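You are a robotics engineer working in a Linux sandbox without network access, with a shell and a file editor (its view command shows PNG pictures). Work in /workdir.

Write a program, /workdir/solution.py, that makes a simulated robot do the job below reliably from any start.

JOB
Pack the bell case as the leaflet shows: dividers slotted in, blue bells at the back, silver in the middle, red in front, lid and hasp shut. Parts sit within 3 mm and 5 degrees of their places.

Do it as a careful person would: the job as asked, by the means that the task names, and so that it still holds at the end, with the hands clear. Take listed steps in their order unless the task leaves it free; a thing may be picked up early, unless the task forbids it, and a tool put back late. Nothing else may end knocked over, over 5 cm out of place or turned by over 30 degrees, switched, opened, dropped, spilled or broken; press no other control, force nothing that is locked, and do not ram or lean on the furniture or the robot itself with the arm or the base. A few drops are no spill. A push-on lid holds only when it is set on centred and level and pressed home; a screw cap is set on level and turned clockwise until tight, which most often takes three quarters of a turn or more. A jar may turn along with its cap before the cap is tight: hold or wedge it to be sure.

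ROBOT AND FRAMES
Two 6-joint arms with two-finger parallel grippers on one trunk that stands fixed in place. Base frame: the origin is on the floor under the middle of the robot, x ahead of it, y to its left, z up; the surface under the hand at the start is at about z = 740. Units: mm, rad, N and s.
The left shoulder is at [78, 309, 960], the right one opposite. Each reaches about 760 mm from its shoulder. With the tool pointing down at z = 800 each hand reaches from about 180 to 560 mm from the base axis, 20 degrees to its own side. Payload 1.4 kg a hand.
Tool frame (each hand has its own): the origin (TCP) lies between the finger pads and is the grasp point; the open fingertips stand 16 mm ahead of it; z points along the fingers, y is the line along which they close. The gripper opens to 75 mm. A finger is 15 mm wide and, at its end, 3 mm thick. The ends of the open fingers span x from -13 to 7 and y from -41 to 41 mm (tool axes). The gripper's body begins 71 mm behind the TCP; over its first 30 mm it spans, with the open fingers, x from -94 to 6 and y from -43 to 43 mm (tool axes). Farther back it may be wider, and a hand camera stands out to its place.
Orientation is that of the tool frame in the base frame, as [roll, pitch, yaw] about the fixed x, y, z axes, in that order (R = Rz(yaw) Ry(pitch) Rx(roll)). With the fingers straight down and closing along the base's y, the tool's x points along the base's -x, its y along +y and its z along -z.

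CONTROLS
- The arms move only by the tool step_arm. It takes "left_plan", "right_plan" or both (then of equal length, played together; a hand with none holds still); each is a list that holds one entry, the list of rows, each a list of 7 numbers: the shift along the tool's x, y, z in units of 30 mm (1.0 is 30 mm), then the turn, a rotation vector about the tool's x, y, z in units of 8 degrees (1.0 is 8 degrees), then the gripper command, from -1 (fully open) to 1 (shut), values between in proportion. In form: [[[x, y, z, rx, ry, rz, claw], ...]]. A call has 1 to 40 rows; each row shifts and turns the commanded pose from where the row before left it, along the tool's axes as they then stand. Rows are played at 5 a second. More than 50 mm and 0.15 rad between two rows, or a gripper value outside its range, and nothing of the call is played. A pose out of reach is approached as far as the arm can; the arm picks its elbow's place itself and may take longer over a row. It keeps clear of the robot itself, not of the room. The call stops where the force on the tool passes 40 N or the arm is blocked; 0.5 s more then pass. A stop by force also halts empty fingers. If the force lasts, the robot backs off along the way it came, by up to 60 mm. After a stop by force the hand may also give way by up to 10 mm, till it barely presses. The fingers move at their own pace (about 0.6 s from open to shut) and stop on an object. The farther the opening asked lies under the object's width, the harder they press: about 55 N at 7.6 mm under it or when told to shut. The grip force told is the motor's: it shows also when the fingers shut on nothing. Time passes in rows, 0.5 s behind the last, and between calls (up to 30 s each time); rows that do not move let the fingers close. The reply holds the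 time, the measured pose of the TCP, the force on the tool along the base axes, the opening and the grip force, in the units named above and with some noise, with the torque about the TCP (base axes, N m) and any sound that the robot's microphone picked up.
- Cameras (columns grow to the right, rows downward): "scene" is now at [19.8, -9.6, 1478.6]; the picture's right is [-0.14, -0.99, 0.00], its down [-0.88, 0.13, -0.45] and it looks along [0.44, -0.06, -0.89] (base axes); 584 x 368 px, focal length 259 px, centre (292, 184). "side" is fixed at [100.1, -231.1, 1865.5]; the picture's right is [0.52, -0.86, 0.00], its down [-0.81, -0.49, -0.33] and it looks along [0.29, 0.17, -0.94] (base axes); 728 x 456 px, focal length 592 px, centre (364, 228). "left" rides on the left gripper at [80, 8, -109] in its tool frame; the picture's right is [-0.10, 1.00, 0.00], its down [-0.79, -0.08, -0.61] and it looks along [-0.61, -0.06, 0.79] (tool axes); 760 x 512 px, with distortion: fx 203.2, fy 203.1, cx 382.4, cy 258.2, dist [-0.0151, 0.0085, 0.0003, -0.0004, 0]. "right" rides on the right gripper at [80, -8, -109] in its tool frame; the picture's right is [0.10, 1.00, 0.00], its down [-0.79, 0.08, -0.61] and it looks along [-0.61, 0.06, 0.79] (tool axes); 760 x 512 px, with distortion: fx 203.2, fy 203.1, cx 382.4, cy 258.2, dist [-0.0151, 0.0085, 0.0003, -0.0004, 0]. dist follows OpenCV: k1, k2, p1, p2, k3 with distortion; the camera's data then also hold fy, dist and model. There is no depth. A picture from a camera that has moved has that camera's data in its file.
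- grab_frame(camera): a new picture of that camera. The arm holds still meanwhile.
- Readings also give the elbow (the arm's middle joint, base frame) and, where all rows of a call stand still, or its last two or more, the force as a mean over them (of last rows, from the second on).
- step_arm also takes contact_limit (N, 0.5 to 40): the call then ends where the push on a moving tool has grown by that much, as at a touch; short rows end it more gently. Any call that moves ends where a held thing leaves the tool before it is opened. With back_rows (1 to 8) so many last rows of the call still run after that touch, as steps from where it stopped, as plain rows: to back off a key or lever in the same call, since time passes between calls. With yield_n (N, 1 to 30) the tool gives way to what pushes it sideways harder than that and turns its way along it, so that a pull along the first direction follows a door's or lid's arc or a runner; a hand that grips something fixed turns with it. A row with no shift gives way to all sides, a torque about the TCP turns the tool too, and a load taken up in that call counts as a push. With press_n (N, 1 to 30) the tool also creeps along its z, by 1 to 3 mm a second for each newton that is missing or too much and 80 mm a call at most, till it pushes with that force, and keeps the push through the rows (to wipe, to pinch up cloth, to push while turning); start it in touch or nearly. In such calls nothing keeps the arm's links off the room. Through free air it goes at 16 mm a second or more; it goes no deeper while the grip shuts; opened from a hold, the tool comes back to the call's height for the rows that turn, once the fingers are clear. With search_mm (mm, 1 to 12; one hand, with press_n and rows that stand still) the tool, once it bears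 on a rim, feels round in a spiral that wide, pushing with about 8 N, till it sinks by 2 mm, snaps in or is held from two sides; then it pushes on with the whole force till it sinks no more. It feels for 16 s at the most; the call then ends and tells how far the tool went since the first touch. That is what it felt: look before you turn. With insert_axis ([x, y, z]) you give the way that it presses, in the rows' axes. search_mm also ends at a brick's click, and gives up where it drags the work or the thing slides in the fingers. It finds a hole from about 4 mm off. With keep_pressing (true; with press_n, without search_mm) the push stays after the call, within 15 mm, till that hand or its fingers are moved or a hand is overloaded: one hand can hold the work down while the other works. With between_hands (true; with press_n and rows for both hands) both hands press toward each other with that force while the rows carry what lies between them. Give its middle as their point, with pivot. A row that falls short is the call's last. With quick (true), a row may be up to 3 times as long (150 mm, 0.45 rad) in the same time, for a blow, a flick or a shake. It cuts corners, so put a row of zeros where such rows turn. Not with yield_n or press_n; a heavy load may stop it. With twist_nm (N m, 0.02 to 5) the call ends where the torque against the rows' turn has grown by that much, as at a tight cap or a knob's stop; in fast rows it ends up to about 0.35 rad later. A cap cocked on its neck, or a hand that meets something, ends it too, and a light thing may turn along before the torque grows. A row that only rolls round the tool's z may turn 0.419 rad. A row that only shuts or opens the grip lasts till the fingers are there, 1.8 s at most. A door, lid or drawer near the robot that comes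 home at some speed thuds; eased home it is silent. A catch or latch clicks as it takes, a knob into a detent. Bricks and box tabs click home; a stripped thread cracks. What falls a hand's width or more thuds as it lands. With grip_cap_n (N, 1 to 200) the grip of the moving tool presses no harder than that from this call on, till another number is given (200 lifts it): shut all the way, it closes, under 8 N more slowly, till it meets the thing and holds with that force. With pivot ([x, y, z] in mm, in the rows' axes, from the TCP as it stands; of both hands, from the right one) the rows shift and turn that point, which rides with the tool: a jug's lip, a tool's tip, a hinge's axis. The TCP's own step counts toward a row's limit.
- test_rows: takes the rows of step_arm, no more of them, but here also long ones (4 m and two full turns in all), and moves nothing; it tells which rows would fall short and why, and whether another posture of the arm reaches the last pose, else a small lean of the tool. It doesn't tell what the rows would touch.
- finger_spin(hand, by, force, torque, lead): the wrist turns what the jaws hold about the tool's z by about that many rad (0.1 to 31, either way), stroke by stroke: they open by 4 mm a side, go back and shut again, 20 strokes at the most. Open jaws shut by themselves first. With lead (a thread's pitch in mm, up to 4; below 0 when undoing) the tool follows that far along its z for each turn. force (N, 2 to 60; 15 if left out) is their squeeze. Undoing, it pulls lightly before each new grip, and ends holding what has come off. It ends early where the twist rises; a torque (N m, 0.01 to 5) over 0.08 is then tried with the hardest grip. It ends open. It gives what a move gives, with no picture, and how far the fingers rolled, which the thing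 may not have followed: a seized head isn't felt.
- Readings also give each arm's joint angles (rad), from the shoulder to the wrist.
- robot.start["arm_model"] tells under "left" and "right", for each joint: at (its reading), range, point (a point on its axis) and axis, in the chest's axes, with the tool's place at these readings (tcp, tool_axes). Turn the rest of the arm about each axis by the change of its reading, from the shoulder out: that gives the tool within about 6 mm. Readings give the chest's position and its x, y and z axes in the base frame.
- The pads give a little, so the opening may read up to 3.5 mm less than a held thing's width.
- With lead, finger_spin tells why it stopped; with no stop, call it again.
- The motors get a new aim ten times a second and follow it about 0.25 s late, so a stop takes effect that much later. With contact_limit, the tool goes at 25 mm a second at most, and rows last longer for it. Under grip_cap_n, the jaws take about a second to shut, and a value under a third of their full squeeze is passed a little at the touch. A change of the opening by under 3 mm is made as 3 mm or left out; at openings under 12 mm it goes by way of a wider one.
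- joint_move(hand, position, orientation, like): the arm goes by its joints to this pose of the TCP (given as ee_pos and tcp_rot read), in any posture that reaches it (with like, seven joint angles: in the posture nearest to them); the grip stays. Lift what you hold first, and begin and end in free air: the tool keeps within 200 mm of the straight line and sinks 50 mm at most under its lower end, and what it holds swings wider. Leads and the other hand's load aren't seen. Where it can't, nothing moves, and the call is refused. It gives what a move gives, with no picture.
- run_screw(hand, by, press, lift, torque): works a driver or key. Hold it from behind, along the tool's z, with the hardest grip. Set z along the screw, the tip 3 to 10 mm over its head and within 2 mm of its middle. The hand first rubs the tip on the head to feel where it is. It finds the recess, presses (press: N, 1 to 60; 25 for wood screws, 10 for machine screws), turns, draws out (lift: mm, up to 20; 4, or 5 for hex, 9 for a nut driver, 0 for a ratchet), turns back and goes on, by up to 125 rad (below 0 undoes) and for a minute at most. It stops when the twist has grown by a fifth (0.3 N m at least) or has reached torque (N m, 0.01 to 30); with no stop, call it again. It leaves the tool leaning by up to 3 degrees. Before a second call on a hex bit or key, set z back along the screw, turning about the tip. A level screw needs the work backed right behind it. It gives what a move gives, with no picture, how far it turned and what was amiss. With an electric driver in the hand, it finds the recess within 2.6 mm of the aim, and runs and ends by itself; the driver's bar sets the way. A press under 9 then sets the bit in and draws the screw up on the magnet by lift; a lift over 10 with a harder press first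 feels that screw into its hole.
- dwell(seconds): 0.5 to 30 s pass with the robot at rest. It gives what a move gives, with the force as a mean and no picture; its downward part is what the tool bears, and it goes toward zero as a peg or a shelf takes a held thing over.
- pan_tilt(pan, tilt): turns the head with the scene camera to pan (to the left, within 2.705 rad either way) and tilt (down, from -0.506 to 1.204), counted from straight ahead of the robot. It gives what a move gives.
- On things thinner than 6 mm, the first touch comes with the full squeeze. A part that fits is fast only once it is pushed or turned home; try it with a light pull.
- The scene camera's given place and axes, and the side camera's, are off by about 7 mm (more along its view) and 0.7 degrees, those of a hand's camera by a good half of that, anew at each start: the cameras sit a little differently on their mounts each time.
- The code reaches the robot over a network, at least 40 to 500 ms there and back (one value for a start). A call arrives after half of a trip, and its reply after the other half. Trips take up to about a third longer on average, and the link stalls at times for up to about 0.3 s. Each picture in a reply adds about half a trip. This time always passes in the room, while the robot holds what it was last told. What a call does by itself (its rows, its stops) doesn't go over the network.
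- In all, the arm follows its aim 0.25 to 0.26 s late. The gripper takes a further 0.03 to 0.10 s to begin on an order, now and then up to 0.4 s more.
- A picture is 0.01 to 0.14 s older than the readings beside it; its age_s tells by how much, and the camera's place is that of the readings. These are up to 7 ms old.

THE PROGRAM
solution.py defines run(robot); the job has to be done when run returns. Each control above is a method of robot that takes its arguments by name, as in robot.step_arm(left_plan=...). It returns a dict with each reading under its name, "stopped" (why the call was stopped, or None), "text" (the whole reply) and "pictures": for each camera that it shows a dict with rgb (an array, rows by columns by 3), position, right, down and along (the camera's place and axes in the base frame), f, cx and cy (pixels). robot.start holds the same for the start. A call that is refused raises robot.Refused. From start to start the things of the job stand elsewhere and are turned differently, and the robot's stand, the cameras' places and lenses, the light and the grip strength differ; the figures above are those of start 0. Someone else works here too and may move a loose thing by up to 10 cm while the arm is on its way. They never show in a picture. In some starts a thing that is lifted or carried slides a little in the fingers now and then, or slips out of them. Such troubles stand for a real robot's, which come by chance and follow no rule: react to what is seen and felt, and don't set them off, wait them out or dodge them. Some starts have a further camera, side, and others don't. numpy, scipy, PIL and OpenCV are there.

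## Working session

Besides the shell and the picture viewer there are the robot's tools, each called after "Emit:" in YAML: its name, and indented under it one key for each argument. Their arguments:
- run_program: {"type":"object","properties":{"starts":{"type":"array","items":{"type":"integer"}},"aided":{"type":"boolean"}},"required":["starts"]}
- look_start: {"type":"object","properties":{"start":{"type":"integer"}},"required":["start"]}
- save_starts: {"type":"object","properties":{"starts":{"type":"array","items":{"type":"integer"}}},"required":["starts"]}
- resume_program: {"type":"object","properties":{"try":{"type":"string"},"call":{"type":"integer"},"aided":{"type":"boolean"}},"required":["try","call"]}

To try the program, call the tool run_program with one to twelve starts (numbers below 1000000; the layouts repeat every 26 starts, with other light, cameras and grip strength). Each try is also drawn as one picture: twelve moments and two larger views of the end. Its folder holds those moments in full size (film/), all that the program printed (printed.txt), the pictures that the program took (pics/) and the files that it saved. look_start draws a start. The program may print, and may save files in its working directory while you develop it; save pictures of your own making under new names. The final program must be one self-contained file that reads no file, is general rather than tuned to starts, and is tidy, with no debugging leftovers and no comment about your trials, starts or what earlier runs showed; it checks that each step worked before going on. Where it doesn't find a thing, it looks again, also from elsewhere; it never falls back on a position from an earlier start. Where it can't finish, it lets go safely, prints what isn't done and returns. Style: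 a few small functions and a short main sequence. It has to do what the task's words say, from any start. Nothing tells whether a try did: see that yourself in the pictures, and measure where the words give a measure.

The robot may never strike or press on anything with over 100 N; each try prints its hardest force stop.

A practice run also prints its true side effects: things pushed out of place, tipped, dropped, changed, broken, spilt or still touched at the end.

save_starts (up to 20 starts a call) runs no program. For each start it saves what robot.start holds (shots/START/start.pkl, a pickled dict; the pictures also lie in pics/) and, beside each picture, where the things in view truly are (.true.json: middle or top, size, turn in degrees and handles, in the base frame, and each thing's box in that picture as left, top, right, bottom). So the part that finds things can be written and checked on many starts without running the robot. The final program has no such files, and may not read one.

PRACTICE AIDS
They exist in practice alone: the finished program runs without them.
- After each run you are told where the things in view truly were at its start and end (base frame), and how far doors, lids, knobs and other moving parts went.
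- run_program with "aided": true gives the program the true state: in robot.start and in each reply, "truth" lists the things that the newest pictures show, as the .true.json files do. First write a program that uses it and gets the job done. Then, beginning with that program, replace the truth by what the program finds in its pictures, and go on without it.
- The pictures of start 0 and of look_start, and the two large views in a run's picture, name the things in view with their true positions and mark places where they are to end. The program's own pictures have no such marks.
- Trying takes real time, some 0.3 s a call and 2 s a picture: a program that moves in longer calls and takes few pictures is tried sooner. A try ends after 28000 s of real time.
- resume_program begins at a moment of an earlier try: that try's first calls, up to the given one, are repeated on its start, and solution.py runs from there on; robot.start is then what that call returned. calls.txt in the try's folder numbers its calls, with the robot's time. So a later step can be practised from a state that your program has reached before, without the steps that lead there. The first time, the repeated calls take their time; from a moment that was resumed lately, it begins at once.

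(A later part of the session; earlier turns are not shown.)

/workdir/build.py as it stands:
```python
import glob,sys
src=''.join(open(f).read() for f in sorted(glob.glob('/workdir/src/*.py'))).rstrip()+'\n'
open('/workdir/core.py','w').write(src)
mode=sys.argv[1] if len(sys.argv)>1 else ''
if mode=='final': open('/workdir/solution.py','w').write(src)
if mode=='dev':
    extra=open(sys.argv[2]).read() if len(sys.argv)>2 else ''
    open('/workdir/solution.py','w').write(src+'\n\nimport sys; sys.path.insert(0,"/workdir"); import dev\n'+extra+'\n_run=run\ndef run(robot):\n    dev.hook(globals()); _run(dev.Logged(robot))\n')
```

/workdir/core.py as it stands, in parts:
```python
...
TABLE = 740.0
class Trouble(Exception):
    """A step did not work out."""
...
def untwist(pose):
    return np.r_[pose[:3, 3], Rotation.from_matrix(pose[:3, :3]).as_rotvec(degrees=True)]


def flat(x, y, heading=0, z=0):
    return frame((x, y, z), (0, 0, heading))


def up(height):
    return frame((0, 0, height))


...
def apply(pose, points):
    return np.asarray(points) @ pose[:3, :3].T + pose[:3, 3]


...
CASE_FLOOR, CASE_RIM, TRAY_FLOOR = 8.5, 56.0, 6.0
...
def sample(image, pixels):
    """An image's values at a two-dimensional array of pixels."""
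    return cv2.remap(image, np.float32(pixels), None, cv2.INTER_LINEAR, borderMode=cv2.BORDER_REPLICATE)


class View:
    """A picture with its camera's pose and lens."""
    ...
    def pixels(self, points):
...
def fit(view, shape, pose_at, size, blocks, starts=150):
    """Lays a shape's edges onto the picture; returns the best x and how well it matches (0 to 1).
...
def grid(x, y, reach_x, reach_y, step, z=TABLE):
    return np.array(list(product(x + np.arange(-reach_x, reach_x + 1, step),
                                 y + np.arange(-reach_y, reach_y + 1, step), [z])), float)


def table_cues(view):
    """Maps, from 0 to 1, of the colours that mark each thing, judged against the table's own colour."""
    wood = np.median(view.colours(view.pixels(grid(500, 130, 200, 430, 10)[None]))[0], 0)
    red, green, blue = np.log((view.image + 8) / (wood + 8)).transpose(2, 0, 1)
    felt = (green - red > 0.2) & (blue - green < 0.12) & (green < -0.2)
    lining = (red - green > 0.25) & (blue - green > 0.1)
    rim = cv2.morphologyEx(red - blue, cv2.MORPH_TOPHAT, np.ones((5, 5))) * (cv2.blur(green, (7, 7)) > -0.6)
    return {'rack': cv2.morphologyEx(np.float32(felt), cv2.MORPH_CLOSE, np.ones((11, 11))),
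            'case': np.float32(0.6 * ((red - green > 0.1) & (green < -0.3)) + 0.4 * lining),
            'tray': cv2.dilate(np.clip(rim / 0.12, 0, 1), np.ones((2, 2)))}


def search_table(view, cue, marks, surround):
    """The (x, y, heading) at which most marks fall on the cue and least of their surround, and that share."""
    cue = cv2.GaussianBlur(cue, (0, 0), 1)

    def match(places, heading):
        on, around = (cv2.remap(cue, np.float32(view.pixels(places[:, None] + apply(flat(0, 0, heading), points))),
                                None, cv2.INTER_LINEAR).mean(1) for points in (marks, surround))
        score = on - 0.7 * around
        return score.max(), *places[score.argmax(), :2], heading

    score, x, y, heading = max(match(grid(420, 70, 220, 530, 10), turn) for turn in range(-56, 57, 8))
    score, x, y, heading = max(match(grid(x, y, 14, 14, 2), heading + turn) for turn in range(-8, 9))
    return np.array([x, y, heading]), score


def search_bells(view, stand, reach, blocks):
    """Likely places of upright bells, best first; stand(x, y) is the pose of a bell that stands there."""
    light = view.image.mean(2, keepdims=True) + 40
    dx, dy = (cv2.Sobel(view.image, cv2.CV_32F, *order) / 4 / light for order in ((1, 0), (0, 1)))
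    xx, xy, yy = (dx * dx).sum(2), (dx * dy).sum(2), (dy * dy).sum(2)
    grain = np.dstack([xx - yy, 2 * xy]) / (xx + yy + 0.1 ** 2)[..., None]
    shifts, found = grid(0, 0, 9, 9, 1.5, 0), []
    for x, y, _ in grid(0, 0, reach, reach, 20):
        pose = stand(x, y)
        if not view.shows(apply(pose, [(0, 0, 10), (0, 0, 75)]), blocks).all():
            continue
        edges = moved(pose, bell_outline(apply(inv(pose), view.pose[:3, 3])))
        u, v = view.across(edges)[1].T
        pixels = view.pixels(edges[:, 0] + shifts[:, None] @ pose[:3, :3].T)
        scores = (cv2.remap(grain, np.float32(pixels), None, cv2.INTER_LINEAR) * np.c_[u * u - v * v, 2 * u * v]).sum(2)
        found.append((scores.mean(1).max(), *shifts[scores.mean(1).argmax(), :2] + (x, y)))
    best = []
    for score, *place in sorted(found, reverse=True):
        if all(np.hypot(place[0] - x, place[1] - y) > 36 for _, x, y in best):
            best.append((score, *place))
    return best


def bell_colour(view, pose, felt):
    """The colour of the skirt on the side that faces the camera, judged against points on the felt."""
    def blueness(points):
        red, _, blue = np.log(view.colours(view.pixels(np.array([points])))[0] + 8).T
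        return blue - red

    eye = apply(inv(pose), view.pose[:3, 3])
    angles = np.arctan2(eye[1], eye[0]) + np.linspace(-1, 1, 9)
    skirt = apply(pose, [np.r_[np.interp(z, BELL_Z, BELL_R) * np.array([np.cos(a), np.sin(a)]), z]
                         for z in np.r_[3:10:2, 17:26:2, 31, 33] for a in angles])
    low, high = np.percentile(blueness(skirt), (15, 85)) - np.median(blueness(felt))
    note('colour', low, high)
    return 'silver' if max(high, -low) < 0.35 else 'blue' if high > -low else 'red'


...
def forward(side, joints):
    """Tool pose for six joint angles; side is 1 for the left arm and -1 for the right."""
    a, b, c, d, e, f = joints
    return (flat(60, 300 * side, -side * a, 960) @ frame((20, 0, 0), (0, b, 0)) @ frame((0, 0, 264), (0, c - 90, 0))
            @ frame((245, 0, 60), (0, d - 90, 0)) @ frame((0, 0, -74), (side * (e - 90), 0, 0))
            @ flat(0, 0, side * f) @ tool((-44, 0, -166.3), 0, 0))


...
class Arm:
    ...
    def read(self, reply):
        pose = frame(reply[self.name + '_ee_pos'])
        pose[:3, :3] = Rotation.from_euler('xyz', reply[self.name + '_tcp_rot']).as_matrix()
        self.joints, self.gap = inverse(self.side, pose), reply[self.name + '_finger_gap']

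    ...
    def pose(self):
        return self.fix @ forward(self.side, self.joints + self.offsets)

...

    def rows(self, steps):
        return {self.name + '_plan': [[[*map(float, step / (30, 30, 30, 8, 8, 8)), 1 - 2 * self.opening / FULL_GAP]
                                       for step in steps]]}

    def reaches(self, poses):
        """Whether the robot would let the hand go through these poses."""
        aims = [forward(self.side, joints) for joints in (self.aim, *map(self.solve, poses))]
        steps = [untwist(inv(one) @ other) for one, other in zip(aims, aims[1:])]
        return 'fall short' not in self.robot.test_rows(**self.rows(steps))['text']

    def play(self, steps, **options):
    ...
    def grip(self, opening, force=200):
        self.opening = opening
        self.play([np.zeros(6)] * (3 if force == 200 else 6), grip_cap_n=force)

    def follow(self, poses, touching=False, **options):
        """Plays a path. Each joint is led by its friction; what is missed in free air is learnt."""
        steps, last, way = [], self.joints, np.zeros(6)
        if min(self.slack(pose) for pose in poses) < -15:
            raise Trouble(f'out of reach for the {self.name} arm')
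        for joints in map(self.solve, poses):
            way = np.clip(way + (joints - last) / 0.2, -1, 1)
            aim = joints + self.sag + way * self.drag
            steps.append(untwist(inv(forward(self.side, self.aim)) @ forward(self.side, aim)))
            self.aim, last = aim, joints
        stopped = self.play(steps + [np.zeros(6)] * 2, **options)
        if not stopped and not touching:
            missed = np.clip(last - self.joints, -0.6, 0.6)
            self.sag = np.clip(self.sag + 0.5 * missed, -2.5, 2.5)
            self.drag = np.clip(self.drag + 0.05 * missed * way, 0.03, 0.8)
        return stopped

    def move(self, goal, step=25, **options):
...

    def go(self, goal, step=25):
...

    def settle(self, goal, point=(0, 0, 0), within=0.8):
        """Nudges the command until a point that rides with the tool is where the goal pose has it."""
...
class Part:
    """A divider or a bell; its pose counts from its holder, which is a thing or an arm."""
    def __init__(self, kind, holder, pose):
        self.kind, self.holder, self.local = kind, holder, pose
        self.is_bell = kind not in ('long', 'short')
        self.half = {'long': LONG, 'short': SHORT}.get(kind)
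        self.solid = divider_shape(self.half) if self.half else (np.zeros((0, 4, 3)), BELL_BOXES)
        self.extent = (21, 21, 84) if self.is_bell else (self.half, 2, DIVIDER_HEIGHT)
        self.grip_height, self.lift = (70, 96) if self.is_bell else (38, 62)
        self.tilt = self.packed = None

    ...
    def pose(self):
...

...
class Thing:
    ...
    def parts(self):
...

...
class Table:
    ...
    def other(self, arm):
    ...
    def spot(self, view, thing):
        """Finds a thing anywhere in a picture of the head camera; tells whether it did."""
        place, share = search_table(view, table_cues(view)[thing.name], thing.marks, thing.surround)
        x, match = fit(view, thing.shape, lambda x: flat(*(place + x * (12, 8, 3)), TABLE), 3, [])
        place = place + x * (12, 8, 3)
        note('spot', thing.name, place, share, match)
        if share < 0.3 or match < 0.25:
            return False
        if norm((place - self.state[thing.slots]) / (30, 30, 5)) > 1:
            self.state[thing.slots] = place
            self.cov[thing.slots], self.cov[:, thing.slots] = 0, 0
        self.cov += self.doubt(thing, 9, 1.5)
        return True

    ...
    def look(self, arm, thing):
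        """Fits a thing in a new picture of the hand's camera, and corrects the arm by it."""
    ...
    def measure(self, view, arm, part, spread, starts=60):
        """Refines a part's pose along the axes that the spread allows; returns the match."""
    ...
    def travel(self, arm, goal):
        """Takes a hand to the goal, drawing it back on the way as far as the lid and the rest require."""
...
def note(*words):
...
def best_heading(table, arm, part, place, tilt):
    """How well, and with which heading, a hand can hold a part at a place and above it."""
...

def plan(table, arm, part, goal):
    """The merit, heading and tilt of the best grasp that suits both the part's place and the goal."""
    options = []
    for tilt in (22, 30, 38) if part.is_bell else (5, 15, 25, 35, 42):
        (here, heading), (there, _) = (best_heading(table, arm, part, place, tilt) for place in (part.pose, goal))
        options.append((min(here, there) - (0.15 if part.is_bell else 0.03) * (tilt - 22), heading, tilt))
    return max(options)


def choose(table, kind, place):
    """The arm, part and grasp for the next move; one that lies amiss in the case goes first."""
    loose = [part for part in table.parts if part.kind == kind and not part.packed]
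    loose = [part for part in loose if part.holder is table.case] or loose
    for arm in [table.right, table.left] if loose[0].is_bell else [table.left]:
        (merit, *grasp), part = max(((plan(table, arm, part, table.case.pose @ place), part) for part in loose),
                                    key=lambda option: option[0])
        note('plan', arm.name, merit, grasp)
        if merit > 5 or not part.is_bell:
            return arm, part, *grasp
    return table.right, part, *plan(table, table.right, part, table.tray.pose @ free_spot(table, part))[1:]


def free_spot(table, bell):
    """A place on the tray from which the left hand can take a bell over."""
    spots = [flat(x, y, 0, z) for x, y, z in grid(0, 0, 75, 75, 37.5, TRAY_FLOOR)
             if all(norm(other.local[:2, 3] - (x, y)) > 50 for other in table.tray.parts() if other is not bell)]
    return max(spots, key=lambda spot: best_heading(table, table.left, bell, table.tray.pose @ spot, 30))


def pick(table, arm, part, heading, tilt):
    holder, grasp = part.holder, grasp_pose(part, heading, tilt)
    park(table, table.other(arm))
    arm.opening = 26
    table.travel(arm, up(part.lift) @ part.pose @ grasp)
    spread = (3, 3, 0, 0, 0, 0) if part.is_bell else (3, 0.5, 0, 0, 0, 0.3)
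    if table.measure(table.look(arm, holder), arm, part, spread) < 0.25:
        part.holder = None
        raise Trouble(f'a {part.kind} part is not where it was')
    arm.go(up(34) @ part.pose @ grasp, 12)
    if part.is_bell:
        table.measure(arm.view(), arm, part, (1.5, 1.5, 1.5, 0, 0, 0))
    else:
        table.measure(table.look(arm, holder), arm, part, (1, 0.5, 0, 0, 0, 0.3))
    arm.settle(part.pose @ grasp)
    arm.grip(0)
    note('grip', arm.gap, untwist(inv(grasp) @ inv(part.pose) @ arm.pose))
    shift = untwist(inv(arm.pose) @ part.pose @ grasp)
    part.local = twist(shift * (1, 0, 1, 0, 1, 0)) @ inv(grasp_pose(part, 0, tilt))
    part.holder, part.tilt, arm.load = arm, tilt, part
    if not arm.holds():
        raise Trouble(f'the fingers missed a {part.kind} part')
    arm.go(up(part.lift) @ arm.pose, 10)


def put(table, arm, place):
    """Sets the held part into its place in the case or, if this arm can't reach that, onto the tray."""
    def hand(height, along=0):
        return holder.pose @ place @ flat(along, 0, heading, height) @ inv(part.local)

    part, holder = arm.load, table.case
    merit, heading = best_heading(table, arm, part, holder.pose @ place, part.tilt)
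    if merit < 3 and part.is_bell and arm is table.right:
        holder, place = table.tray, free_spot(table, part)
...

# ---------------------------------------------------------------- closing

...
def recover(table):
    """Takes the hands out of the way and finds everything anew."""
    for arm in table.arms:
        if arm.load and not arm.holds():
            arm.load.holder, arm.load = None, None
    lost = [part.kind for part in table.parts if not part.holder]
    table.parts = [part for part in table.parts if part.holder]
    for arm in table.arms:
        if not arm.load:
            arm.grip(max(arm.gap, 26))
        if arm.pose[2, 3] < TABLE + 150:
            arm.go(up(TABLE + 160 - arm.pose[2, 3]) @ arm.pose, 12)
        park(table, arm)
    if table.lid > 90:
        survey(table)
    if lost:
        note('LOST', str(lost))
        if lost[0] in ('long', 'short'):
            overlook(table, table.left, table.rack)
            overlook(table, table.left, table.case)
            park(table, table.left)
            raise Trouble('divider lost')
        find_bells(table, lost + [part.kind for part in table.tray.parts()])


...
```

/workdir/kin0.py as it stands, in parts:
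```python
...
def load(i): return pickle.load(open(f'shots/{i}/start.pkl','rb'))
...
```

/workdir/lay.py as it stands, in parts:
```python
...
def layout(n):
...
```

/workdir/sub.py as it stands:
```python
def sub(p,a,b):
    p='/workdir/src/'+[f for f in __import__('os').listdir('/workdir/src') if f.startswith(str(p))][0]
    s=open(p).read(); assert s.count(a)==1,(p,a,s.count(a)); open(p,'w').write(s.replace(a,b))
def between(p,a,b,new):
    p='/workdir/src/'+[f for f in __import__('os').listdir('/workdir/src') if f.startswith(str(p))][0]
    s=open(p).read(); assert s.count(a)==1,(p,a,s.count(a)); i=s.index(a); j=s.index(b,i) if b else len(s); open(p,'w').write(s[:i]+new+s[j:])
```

View /workdir/v/a.png

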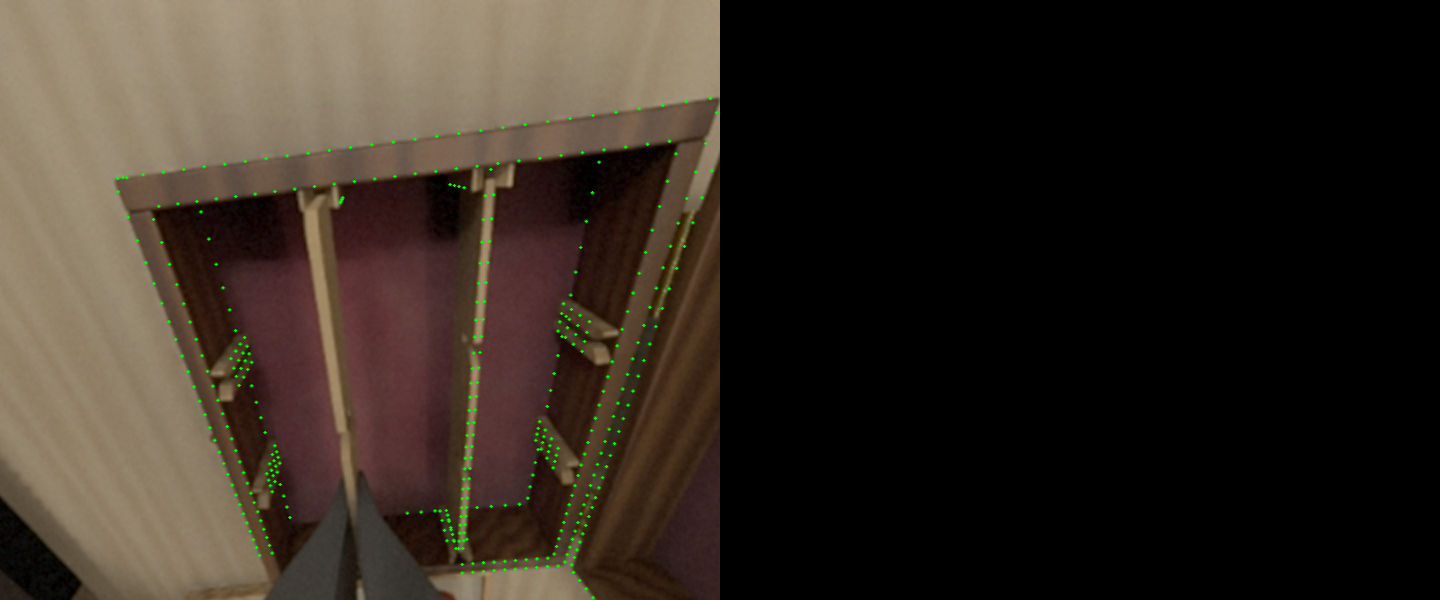

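```bash
cd /workdir && python3 - <<'E'
from sub import *
between(30,"def search_table","def search_bells",'''def search_table(view, cue, marks, surround):
    """Some (x, y, heading) at which many marks fall on the cue and few of their surround."""
    cue = cv2.GaussianBlur(cue, (0, 0), 1)

    def match(places, headings):
        scores = [sample(cue, view.pixels(places[:, None] + apply(flat(0, 0, heading), points))).mean(1) * weight
                  for heading in headings for points, weight in ((marks, 1), (surround, -0.7))]
        scores = np.add(scores[::2], scores[1::2])
        return np.c_[scores.max(0), places[:, :2], headings[scores.argmax(0)]]

    return [max(map(tuple, match(grid(x, y, 14, 14, 2), heading + np.arange(-8, 9))))[1:]
            for score, x, y, heading in peaks(match(grid(420, 70, 220, 530, 10), np.arange(-56, 57, 8)), 50, 4)
            if score > 0.2]


''')
sub(30,"def table_cues",'''def peaks(found, apart, count):
    """The best of some rows (score, x, y, ...) that lie apart from each other."""
    found, best = np.array(found), []
    while len(found) and len(best) < count:
        best.append(found[found[:, 0].argmax()])
        found = found[norm(found[:, 1:3] - best[-1][1:3], axis=1) > apart]
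    return best


def table_cues''')
between(30,"    best = []\n    for score, *place in sorted","\n\n\ndef bell_colour","    return peaks(found, 36, 12)")
between(50,"        place, share = search_table","        if norm((place - self",'''        def refine(place):
            x, match = fit(view, thing.shape, lambda x: flat(*(place + x * (12, 8, 3)), TABLE), 3, [])
            note('spot', thing.name, place + x * (12, 8, 3), match)
            return match, *(place + x * (12, 8, 3))

        places = search_table(view, table_cues(view)[thing.name], thing.marks, thing.surround)
        match, *place = max(map(refine, places), default=[0])
        if match < 0.25:
            return False
''')
sub(40,'''            steps.append(untwist(inv(forward(self.side, self.aim)) @ forward(self.side, aim)))
            self.aim, last = aim, joints
''','''            aims = np.linspace(self.aim, aim, 2 + int(np.abs(aim - self.aim).max() / 7))
            steps += self.steps(aims)
            self.aim, last = aim, joints
''')
sub(40,'''        aims = [forward(self.side, joints) for joints in (self.aim, *map(self.solve, poses))]
        steps = [untwist(inv(one) @ other) for one, other in zip(aims, aims[1:])]
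        return 'fall short' not in self.robot.test_rows(**self.rows(steps))['text']
''','''        rows = self.rows(self.steps([self.aim, *map(self.solve, poses)]))
        return 'fall short' not in self.robot.test_rows(**rows)['text']
''')
sub(40,'''    def rows(self, steps):
''','''    def steps(self, aims):
        """The tool's shifts and turns from each set of joint angles to the next."""
        poses = [forward(self.side, joints) for joints in aims]
        return [untwist(inv(one) @ other) for one, other in zip(poses, poses[1:])]

    def rows(self, steps):
''')
sub(40,'''            aims = np.linspace(self.aim, aim, 2 + int(np.abs(aim - self.aim).max() / 7))
            steps += self.steps(aims)
''','''            step, = self.steps([self.aim, aim])
            steps += self.steps(np.linspace(self.aim, aim, 2 + int(max(norm(step[:3]) / 45, norm(step[3:]) / 7.7))))
''')
sub(60,"arm.grip(max(arm.gap, 26))","arm.grip(max(arm.opening, 26))")
sub(50,"self.tilt = self.packed = None","self.tilt = self.bound = self.packed = None")
between(60,"def choose(table","def pick(table",'''def choose(table, kind, place):
    """Plans the next move toward a place: arm, part, heading and tilt. The part learns where it is bound."""
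    goal, loose = table.case.pose @ place, [part for part in table.parts if part.kind == kind and not part.packed]
    loose = [part for part in loose if part.holder is table.case] or loose
    moves = []
    for arm in [table.right, table.left] if loose[0].is_bell else [table.left]:
        moves += [(*plan(table, arm, part, part.pose, goal), arm, part, (table.case, place)) for part in loose]
        merit, heading, tilt, arm, part, bound = max(moves, key=lambda move: move[0])
        note('plan', arm.name, merit, heading, tilt)
        if merit > 6:
            break
    if merit < 4 and part.is_bell:
        spot = free_spot(table, part)
        first = plan(table, table.right, part, part.pose, table.tray.pose @ spot)
        if min(first[0], plan(table, table.left, part, table.tray.pose @ spot, goal)[0]) > merit + 2:
            (merit, heading, tilt), arm, bound = first, table.right, (table.tray, spot)
    part.bound = bound
    return arm, part, heading, tilt


def free_spot(table, bell):
    """A place on the tray from which the left hand can take a bell over."""
    spots = [flat(x, y, 0, z) for x, y, z in grid(0, 0, 90, 90, 30, TRAY_FLOOR)
             if all(norm(other.local[:2, 3] - (x, y)) > 50 for other in table.tray.parts() if other is not bell)]
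    return max(spots, key=lambda spot: best_heading(table, table.left, bell, table.tray.pose @ spot, 38))


''')
sub(60,"def plan(table, arm, part, goal):","def plan(table, arm, part, start, goal):")
sub(60,"suits both the part's place and the goal","suits a part both at the start and at the goal")
sub(60,"for place in (part.pose, goal))","for place in (start, goal))")
between(60,"def put(table","# ---------------------------------------------------------------- closing",'''def hover(table, arm, hand, height):
    """Brings the held part to a height above its place, and corrects that until the picture agrees."""
    part = arm.load
    for _ in range(3):
        arm.settle(hand(height), part.local[:3, 3])
        table.look(arm, part.bound[0])
        error = (hand(height) @ part.local - part.pose)[:3, 3]
        note('hover', error)
        if norm(error[:2]) < 1:
            return


def slot_in(table, arm, hand):
    """Lowers a divider between its ribs, anew if it meets their tops, and presses it home."""
    def press(height, along=0, across=0):
        arm.move(hand(height, along, across), 4, touching=True)
        note('down', height, untwist(inv(hand(0) @ arm.load.local) @ arm.load.pose))
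        return (arm.pose - hand(0))[2, 3]

    for across in (0, 0, 1.2, -1.2):
        hover(table, arm, lambda height: hand(height, 0, across), 50)
        if press(36, 0, across) < 41 or press(26, 0, across) < 38:
            break
        arm.move(hand(52), 6, touching=True)
    else:
        raise Trouble('a divider does not find its slots')
    for height, along in ((15, 0), (-3, 0), (-10, 3), (-10, -3), (-20, 6), (-20, -6)):
        left = press(height, along)
        if left < 1.2 or left - height > 27:
            break
    arm.move(arm.pose, touching=True)
    if left > 10:
        raise Trouble('a divider sticks in its slots')


def put(table, arm):
    """Sets the held part down where it is bound; tells whether it is packed."""
    def hand(height, along=0, across=0):
        return holder.pose @ place @ flat(along, across, heading, height) @ inv(part.local)

    part, (holder, place) = arm.load, arm.load.bound
    heading = best_heading(table, arm, part, holder.pose @ place, part.tilt)[1]
    table.travel(arm, hand(part.lift))
    view = table.look(arm, holder)
    table.measure(view, arm, part, (2, 0.3, 2, 0.3, 2, 0) if part.is_bell else (1, 0.3, 1.5, 0.2, 1.5, 0.2))
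    arm.go(hand(55), 10)
    if part.is_bell:
        table.measure(table.look(arm, holder), arm, part, (1, 0.3, 1, 0.3, 1, 0))
        arm.settle(hand(46), part.local[:3, 3], 2)
        hover(table, arm, hand, 2)
    else:
        slot_in(table, arm, hand)
    part.local, part.holder, arm.load = place, holder, None
    arm.grip(24)
    arm.go(up(part.lift) @ arm.pose, 12)
    if table.measure(table.look(arm, holder), arm, part, (1.5, 1.5, 0, 0, 0, 0) if part.is_bell else (0, 0, 2, 0, 0, 0)) < 0.25:
        part.holder = None
        raise Trouble(f'a {part.kind} part is not where it was put')
    error = untwist(inv(place) @ part.local)
    note('put', part.kind, error)
    part.packed = holder is table.case and norm(error[:3]) < (2.1 if part.is_bell else 3)
    if part.packed:
        part.local = part.local if part.is_bell else place
    return part.packed


def pack(table, kind, place):
    for _ in range(4):
        if not any(arm.load for arm in table.arms):
            pick(table, *choose(table, kind, place))
        if put(table, table.left if table.left.load else table.right):
            return
    raise Trouble(f'a {kind} part does not sit in its place')


''')
E
python3 build.py dev; cat > t.py <<'E'
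import dev,core,numpy as np,lay,glob,time
from core import *
core.note=dev.note
L=dev.read('runs/019_start5')
for i in (262,264):
    tb=lay.layout(5); v=View(L[i][2]['pictures']['scene']); t=time.time()
    tb.parts += [Part('long',tb.case, flat(x, 0, 90, CASE_FLOOR)) for x in (26.25, -26.25)]+[Part('short',tb.case, flat(0, y, 0, CASE_FLOOR)) for y in (-29.25, 29.25)]
    print([tb.spot(v,t) for t in (tb.case,tb.rack,tb.tray)],time.time()-t)
core.note=lambda *a:0
for n in range(26):
    tb=lay.layout(n); tb.parts += [Part('long',tb.case, flat(x, 0, 90, CASE_FLOOR)) for x in (26.25, -26.25)]
    out=[]
    for kind,place in [(colour, flat(x, y, 0, CASE_FLOOR)) for colour, x in (('blue', 52.5), ('silver', 0), ('red', -52.5)) for y in (58.5, 0, -58.5)]:
        for k in range(3):
            arm,part,h,tilt=choose(tb,kind,place); g=part.bound[0].pose@part.bound[1]
            out.append('%s%s%d'%(arm.name[0],'' if part.bound[0] is tb.case else '*',min(best_heading(tb,arm,part,p,tilt)[0] for p in (part.pose,g))))
            part.holder,part.local=part.bound
            if part.holder is tb.case: part.packed=True; break
    print(n,len(tb.parts)-2,*out)
E
time python3 t.py
```

```text
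  0 spot case [659.4 164.2  10.3] 0.17
  0 spot case [491.0 135.8  10.6] 0.67
  0 spot case [594.2 152.9   8.3] 0.25
  0 spot case [648.2 207.5 -38.3] 0.13
  0 spot rack [451.1 394.5 -14.3] 0.74
  0 spot rack [451.1 394.4 -14.3] 0.74
  0 spot rack [451.1 394.6 -14.3] 0.74
  0 spot rack [451.1 394.4 -14.3] 0.74
  0 spot tray [ 441.7 -130.9    3.1] 0.29
  0 spot tray [485.5 406.0 -14.1] 0.15
  0 spot tray [ 507.4 -125.3    2.9] 0.15
  0 spot tray [ 366.5 -135.2    3.3] 0.15
[True, True, True] 3.817448854446411
  0 spot case [656.9 163.4   9.8] 0.15
  0 spot case [488.6 138.1  10.5] 0.68
  0 spot case [589.3 153.5   6.1] 0.25
  0 spot case [635.5 211.8 -43.7] 0.13
  0 spot rack [449.0 396.6 -14.2] 0.72
  0 spot rack [449.0 396.5 -14.3] 0.72
  0 spot rack [449.0 396.7 -14.2] 0.72
  0 spot rack [448.9 396.6 -14.2] 0.72
  0 spot tray [ 439.2 -127.6    3.2] 0.32
  0 spot tray [483.7 407.5 -14.6] 0.15
  0 spot tray [ 363.8 -132.0    3.5] 0.17
  0 spot tray [ 443.4 -203.0    3.3] 0.20
[True, True, True] 3.8687705993652344
0 9 l11 r12 r10 r11 r13 r13 r11 r13 r13
1 9 l12 l12 r12 l13 r11 r13 r11 r13 r13
2 9 r11 r11 r6 r12 r13 r13 r12 r13 r12
3 9 l12 r8 r12 l13 r11 r12 l13 r10 r12
4 9 l12 l12 r*13 l11 l13 l13 r*13 l13 l13 l13 r13
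5 9 l12 l12 r*13 l6 l13 l13 r13 l13 r13 r13
6 9 r9 r12 r11 r10 r13 r13 r10 r13 r13
7 9 l12 r12 l7 r10 r13 r13 r11 r13 r13
8 9 l12 r12 r11 r11 r13 r13 r10 r13 r13
9 9 l12 l12 r12 l13 r11 r13 r10 r13 r13
10 9 r11 r12 r12 r12 r13 r13 r12 r13 r13
11 9 l12 r12 r12 r11 r13 r12 r10 r12 r12
12 9 l12 l12 r*13 l6 l13 l13 r7 l13 r13 r13
13 9 l11 r9 r12 r10 r13 r13 r10 r13 r13
14 9 r11 r11 r12 r10 r13 r13 r12 r13 r13
15 9 l12 r9 r8 l13 r13 r13 r11 r13 r13
16 9 l12 r12 r12 r13 r13 r13 r13 r13 r12
17 9 l12 l12 r9 l13 r10 r13 l13 r11 r13
18 9 l11 r*13 l12 r11 l13 r13 r13 r11 r13 r13
19 9 l12 l12 r*13 l12 l13 l13 r12 l13 r11 r13
20 9 r11 r11 r11 r10 r13 r13 r10 r12 r12
21 9 r9 r12 r11 r10 r13 r13 r10 r11 r11
22 9 r11 r11 r11 r12 r13 r13 r12 r13 r12
23 9 r11 r12 r6 r11 r13 r13 r12 r13 r12
24 9 l12 l12 r9 l13 r10 r10 l13 r11 r10
25 9 l12 r12 r12 r11 r13 r13 r10 r13 r13
real	3m22.447s
user	3m21.902s
sys	0m0.816s
```

```bash
cd /workdir && ls && wc -l src/* && cat src/10_geometry.py src/20_shapes.py
```

```text
__pycache__
ba.py
bell.pkl
build.py
cap.py
colour.pkl
core.py
dev.py
ev.py
ev2.py
g_bell.py
g_bell2.py
g_bell3.py
g_case.py
g_case2.py
g_case3.py
g_fric.py
g_hand.py
g_hasp.py
g_hasp2.py
g_kin.py
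g_rack.py
hasp.pkl
kin0.py
kin1.py
lay.py
mont.py
ov.py
pics
runs
shots
solution.py
src
start0
sub.py
sv.py
t.py
t1.py
t2.py
t3.py
t4.py
v
x_lid.py
x_lid2.py
x_lid3.py
x_servo.py
   85 src/10_geometry.py
  141 src/20_shapes.py
  170 src/30_vision.py
  158 src/40_arm.py
  177 src/50_table.py
  367 src/60_job.py
 1098 total
"""Packs the bell case: dividers, bells by colour, lid and hasp.

The head camera finds the case, the divider rack and the bell tray roughly. The hand cameras then
fit edge models to them, which both places them exactly and calibrates the arms. Units are mm and
degrees. A thing's frame stands on the table, with x away from the robot and y to its left.
"""
from itertools import product

import cv2
import numpy as np
from numpy.linalg import inv, norm
from scipy.spatial.transform import Rotation

TABLE = 740.0


class Trouble(Exception):
    """A step did not work out."""


# ---------------------------------------------------------------- geometry

def frame(shift=(0, 0, 0), turn=(0, 0, 0)):
    pose = np.eye(4)
    pose[:3, :3] = cv2.Rodrigues(np.radians(np.array(turn, float)))[0]
    pose[:3, 3] = shift
    return pose


def twist(six):
    return frame(six[:3], six[3:])


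def untwist(pose):
    return np.r_[pose[:3, 3], Rotation.from_matrix(pose[:3, :3]).as_rotvec(degrees=True)]


def flat(x, y, heading=0, z=0):
    return frame((x, y, z), (0, 0, heading))


def up(height):
    return frame((0, 0, height))


def tool(place, heading, tilt):
    """Hand pose with the fingers leaning from straight down toward the heading."""
    return frame(place, (0, 0, heading)) @ frame(turn=(0, 180 - tilt, 0))


def apply(pose, points):
    return np.asarray(points) @ pose[:3, :3].T + pose[:3, 3]


def unit(vectors):
    return vectors / (norm(vectors, axis=-1, keepdims=True) + 1e-9)


def box(low, high, pose=np.eye(4)):
    low, high = np.array(low, float), np.array(high, float)
    return pose @ frame((low + high) / 2), np.abs(high - low) / 2


def placed(pose, boxes):
    return [(pose @ middle, half) for middle, half in boxes]


def hidden(eye, points, boxes):
    """Which points cannot be seen from the eye."""
    blocked = np.zeros(len(points), bool)
    for middle, half in boxes:
        start = apply(inv(middle), eye)
        way = apply(inv(middle), points) - start + 1e-9
        one, other = (0.15 - half - start) / way, (half - 0.15 - start) / way
        enter, leave = np.minimum(one, other).max(1), np.maximum(one, other).min(1)
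        blocked |= (enter < leave) & (enter < 1) & (leave > 0)
    return blocked


def clearance(points, boxes):
    """Least distance from the points to the boxes, below zero inside one."""
    return min([(np.abs(apply(inv(middle), points)) - half).max(-1).min() for middle, half in boxes],
               default=np.inf)


# ---------------------------------------------------------------- shapes
# An edge sample holds its point, its tangent, a side and the change of colour toward that side.

ANY, LIGHTER, GREENER, REDDER = (0, 0, 0), (1, 1, 1), (-1, 3, -1), (2, -1, 0)
CASE_FLOOR, CASE_RIM, TRAY_FLOOR = 8.5, 56.0, 6.0
LONG, SHORT, DIVIDER_HEIGHT = 85.5, 76.5, 42.2
BELL_Z = [0, 2.5, 5, 8, 11, 15, 20, 25, 29, 33, 35.5, 37.3, 38.3, 44, 47, 51, 55, 70, 75.5, 79, 83.6, 84.6]
BELL_R = [20.5, 20.5, 18.8, 17.6, 16.55, 15.4, 14.5, 14.1, 13.5, 11.7, 9.2, 6.4, 5, 4.2, 4.3, 5.3, 6.05, 6.2, 5.3, 6.2, 3.8, 0]
BELL_BOXES = [box((-14, -14, 0), (14, 14, 33)), box((-6, -6, 33), (6, 6, 84))]


def line(start, end, side, change, step=6):
    start, end = np.array(start, float), np.array(end, float)
    count = max(1, int(norm(end - start) / step))
    return np.array([[start + (end - start) * (i + 0.5) / count, unit(end - start), side, change]
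                     for i in range(count)])


def ring(half_x, half_y, z, change, step=6):
    """A level rectangle, with the change of colour toward its outside."""
    return np.concatenate([edge for s in (1, -1) for edge in (
        line((-half_x, s * half_y, z), (half_x, s * half_y, z), (0, s, 0), change, step),
        line((s * half_x, -half_y, z), (s * half_x, half_y, z), (s, 0, 0), change, step))])


def walls(half_x, half_y, height, thick):
    return [wall for s in (1, -1) for wall in (
        box((-half_x, s * half_y, 0), (half_x, s * (half_y - thick), height)),
        box((s * half_x, -half_y, 0), (s * (half_x - thick), half_y, height)))]


def moved(pose, edges):
    out = edges.copy()
    out[:, :3] = edges[:, :3] @ pose[:3, :3].T
    out[:, 0] += pose[:3, 3]
    return out


def lid_pose(angle):
    """The lid's frame in the case's; shut, it lies on the middle of the rim."""
    return frame((88, 0, CASE_RIM), (0, angle, 0)) @ frame((-88, 0, 0))


def hasp_pose(lid, angle):
    """The hasp's frame in the case's; shut, it hangs straight down from its pivot."""
    return lid_pose(lid) @ frame((-87.2, 0, 12.2), (0, angle, 0))


def hasp_shape(_):
    edges = [line((-1, y, -2), (-1, y, -46), (0, y, 0), ANY, 2) for y in (12.9, -12.9)]
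    return np.concatenate(edges + [line((x, -13, -46), (x, 13, -46), (0, 0, -1), ANY, 2) for x in (0, -7.3)]), []


def shut_case_shape():
    edges = [ring(85.5, 94.5, 0, LIGHTER), ring(85.5, 94.5, 103.6, ANY)]
    edges += [line((x, y, 0), (x, y, 103.6), (x, y, 0), ANY) for x, y in product((85.5, -85.5), (94.5, -94.5))]
    return np.concatenate(edges), [box((-85.5, -94.5, 0), (85.5, 94.5, 103.6))]


def case_shape():
    edges = [ring(85.5, 94.5, CASE_RIM, ANY), ring(78, 87, CASE_RIM, GREENER), ring(78, 87, 7.8, (-1, -1, -1), 9),
             ring(85.4, 94.4, 0, LIGHTER), moved(lid_pose(100), ring(85.5, 94.5, 0, LIGHTER))]
    edges += [line((-85.5, s * 94.5, 0), (-85.5, s * 94.5, CASE_RIM), (-1, s, 0), LIGHTER) for s in (1, -1)]
    boxes = walls(85.4, 94.4, CASE_RIM, 7.4)
    for quarter, (slot, wall) in enumerate([(26.25, 87), (29.25, 78)] * 2):
        turn = flat(0, 0, 90 * quarter)
        for x, s in product((slot, -slot), (1, -1)):
            boxes.append(box((x + s * 1.8, wall - 5.4, 0), (x + s * 5.8, wall, 54), turn))
            edges += [moved(turn, line((x + s * off, wall - 5.4, 10), (x + s * off, wall - 5.4, 46), (s * side, 0, 0),
                                       GREENER, 9)) for off, side in ((1.8, 1), (5.8, -1))]
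    return np.concatenate(edges), boxes


def rack_shape():
    edges = [ring(90, 99.8, 13.3, ANY), ring(90, 99.8, 0, LIGHTER), ring(85.4, 95.2, 13.3, REDDER)]
    return np.concatenate(edges), walls(90, 99.8, 13.3, 4.6)


def tray_shape():
    edges = [ring(119.8, 119.8, 13.6, (-1, 0, 1)), ring(119.8, 119.8, 0, LIGHTER), ring(115.3, 115.3, 13.6, (1, 0, -1)),
             ring(115.3, 115.3, TRAY_FLOOR, (-1, -1, -1))]
    return np.concatenate(edges), walls(119.8, 119.8, 13.6, 4.5)


def divider_shape(half):
    """A divider lies along x, with the origin in the middle of its lower edge."""
    top = DIVIDER_HEIGHT
    edges = [line((3 - half, s * 1.25, top), (half - 3, s * 1.25, top), (0, -s, 0), REDDER) for s in (1, -1)]
    for e, s in product((1, -1), (1, -1)):
        edges.append(line((e * half, s * 1.25, 3), (e * half, s * 1.25, top - 3), (-e, -s, 0), REDDER))
    return np.concatenate(edges), [box((-half, -1.25, 0), (half, 1.25, top))]


def bell_outline(eye):
    """The silhouette and the bright rings of an upright bell at the origin."""
    def surface(z, angle):
        z, angle = np.broadcast_arrays(z, angle + np.arctan2(eye[1], eye[0]))
        outward = np.c_[np.cos(angle), np.sin(angle), 0 * angle]
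        return outward * np.interp(z, BELL_Z, BELL_R)[:, None] + np.outer(z, (0, 0, 1)), outward

    z = np.r_[1:33:2.0, 33:38, 39:78:2.5, 78:84.7:0.5]
    slope = np.gradient(np.interp(z, BELL_Z, BELL_R), z)
    cosine = (np.interp(z, BELL_Z, BELL_R) + slope * (eye[2] - z)) / np.hypot(*eye[:2])
    z, slope, cosine = (value[np.abs(cosine) < 1] for value in (z, slope, cosine))
    edges = []
    for sign in (1, -1):
        points, outward = surface(z, sign * np.arccos(cosine))
        sides = outward - np.outer(slope, (0, 0, 1))
        edges.append(np.stack([points, unit(np.cross(sides, eye - points)), sides, 0 * points], 1))
    arcs = [(0, 0, np.linspace(-3, 3, 36))] + [(z + side, -side, np.linspace(-1.1, 1.1, 8))
                                               for z in (13, 27.8) for side in (1, -1)]
    for z, side, angles in arcs:
        points, outward = surface(z, angles)
        edges.append(np.stack([points, np.cross(outward, (0, 0, 1)), 0 * points + (0, 0, side) if side else outward,
                               0 * points + (abs(side), abs(side), 0)], 1))
    edges = np.concatenate(edges)
    rays = edges[:, :1] + unit(eye - edges[:, :1]) * np.arange(0, 90, 1.5)[:, None]
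    return edges[(norm(rays[..., :2], axis=-1) > np.interp(rays[..., 2], BELL_Z, BELL_R, 0, 0) - 0.15).all(1)]


def finger_edges(gap, side):
    """Edges of the open gripper in its tool frame; the two hands are mirror images."""
    chains = [(-1, (-1, 1, 1), (-15.8, 0, 3.9), (-53.9, -2.55, -38.1)),
              (1, (-1, -1, 1), (-15.2, 0, 3.9), (-44.6, 1.93, -28.1)),
              (-1, (0, -1, 0), (5.4, -3.75, 8.9), (5.55, -7.4, -12.1), (5.8, -22.9, -50.1)),
              (1, (0, 1, 0), (5.4, 3.75, 8.9), (5.55, 7.4, -12.1), (5.55, 21.6, -46.1)),
              (1, (0, 1, 0), (3.7, 24.6, -54.1), (3.45, 24.8, -65.1)),
              (-1, (0, -1, 0), (6.1, -24.2, -62.6), (-26.9, -24, -62.8)),
              (1, (0, 0, 1), (6.1, -12, -64.2), (6.1, -30, -64.2)),
              (0, (0, 0, 1), (-0.9, -25, -70.8), (-0.9, -3, -70.8))]
    edges = np.concatenate([moved(frame((0, finger * gap / 2, 0)), line(start, end, outside, LIGHTER, 2))
                            for finger, outside, *points in chains for start, end in zip(points, points[1:])])
    return moved(np.diag([1.0, side, 1, 1]), edges)


def hand_boxes(gap):
    """What the gripper hides from its own camera."""
    return [box((-150, -gap / 2 - wide, -200), (9, gap / 2 + wide, front))
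            for wide, front in ((7, 19), (16, -12), (28, -32))]
```

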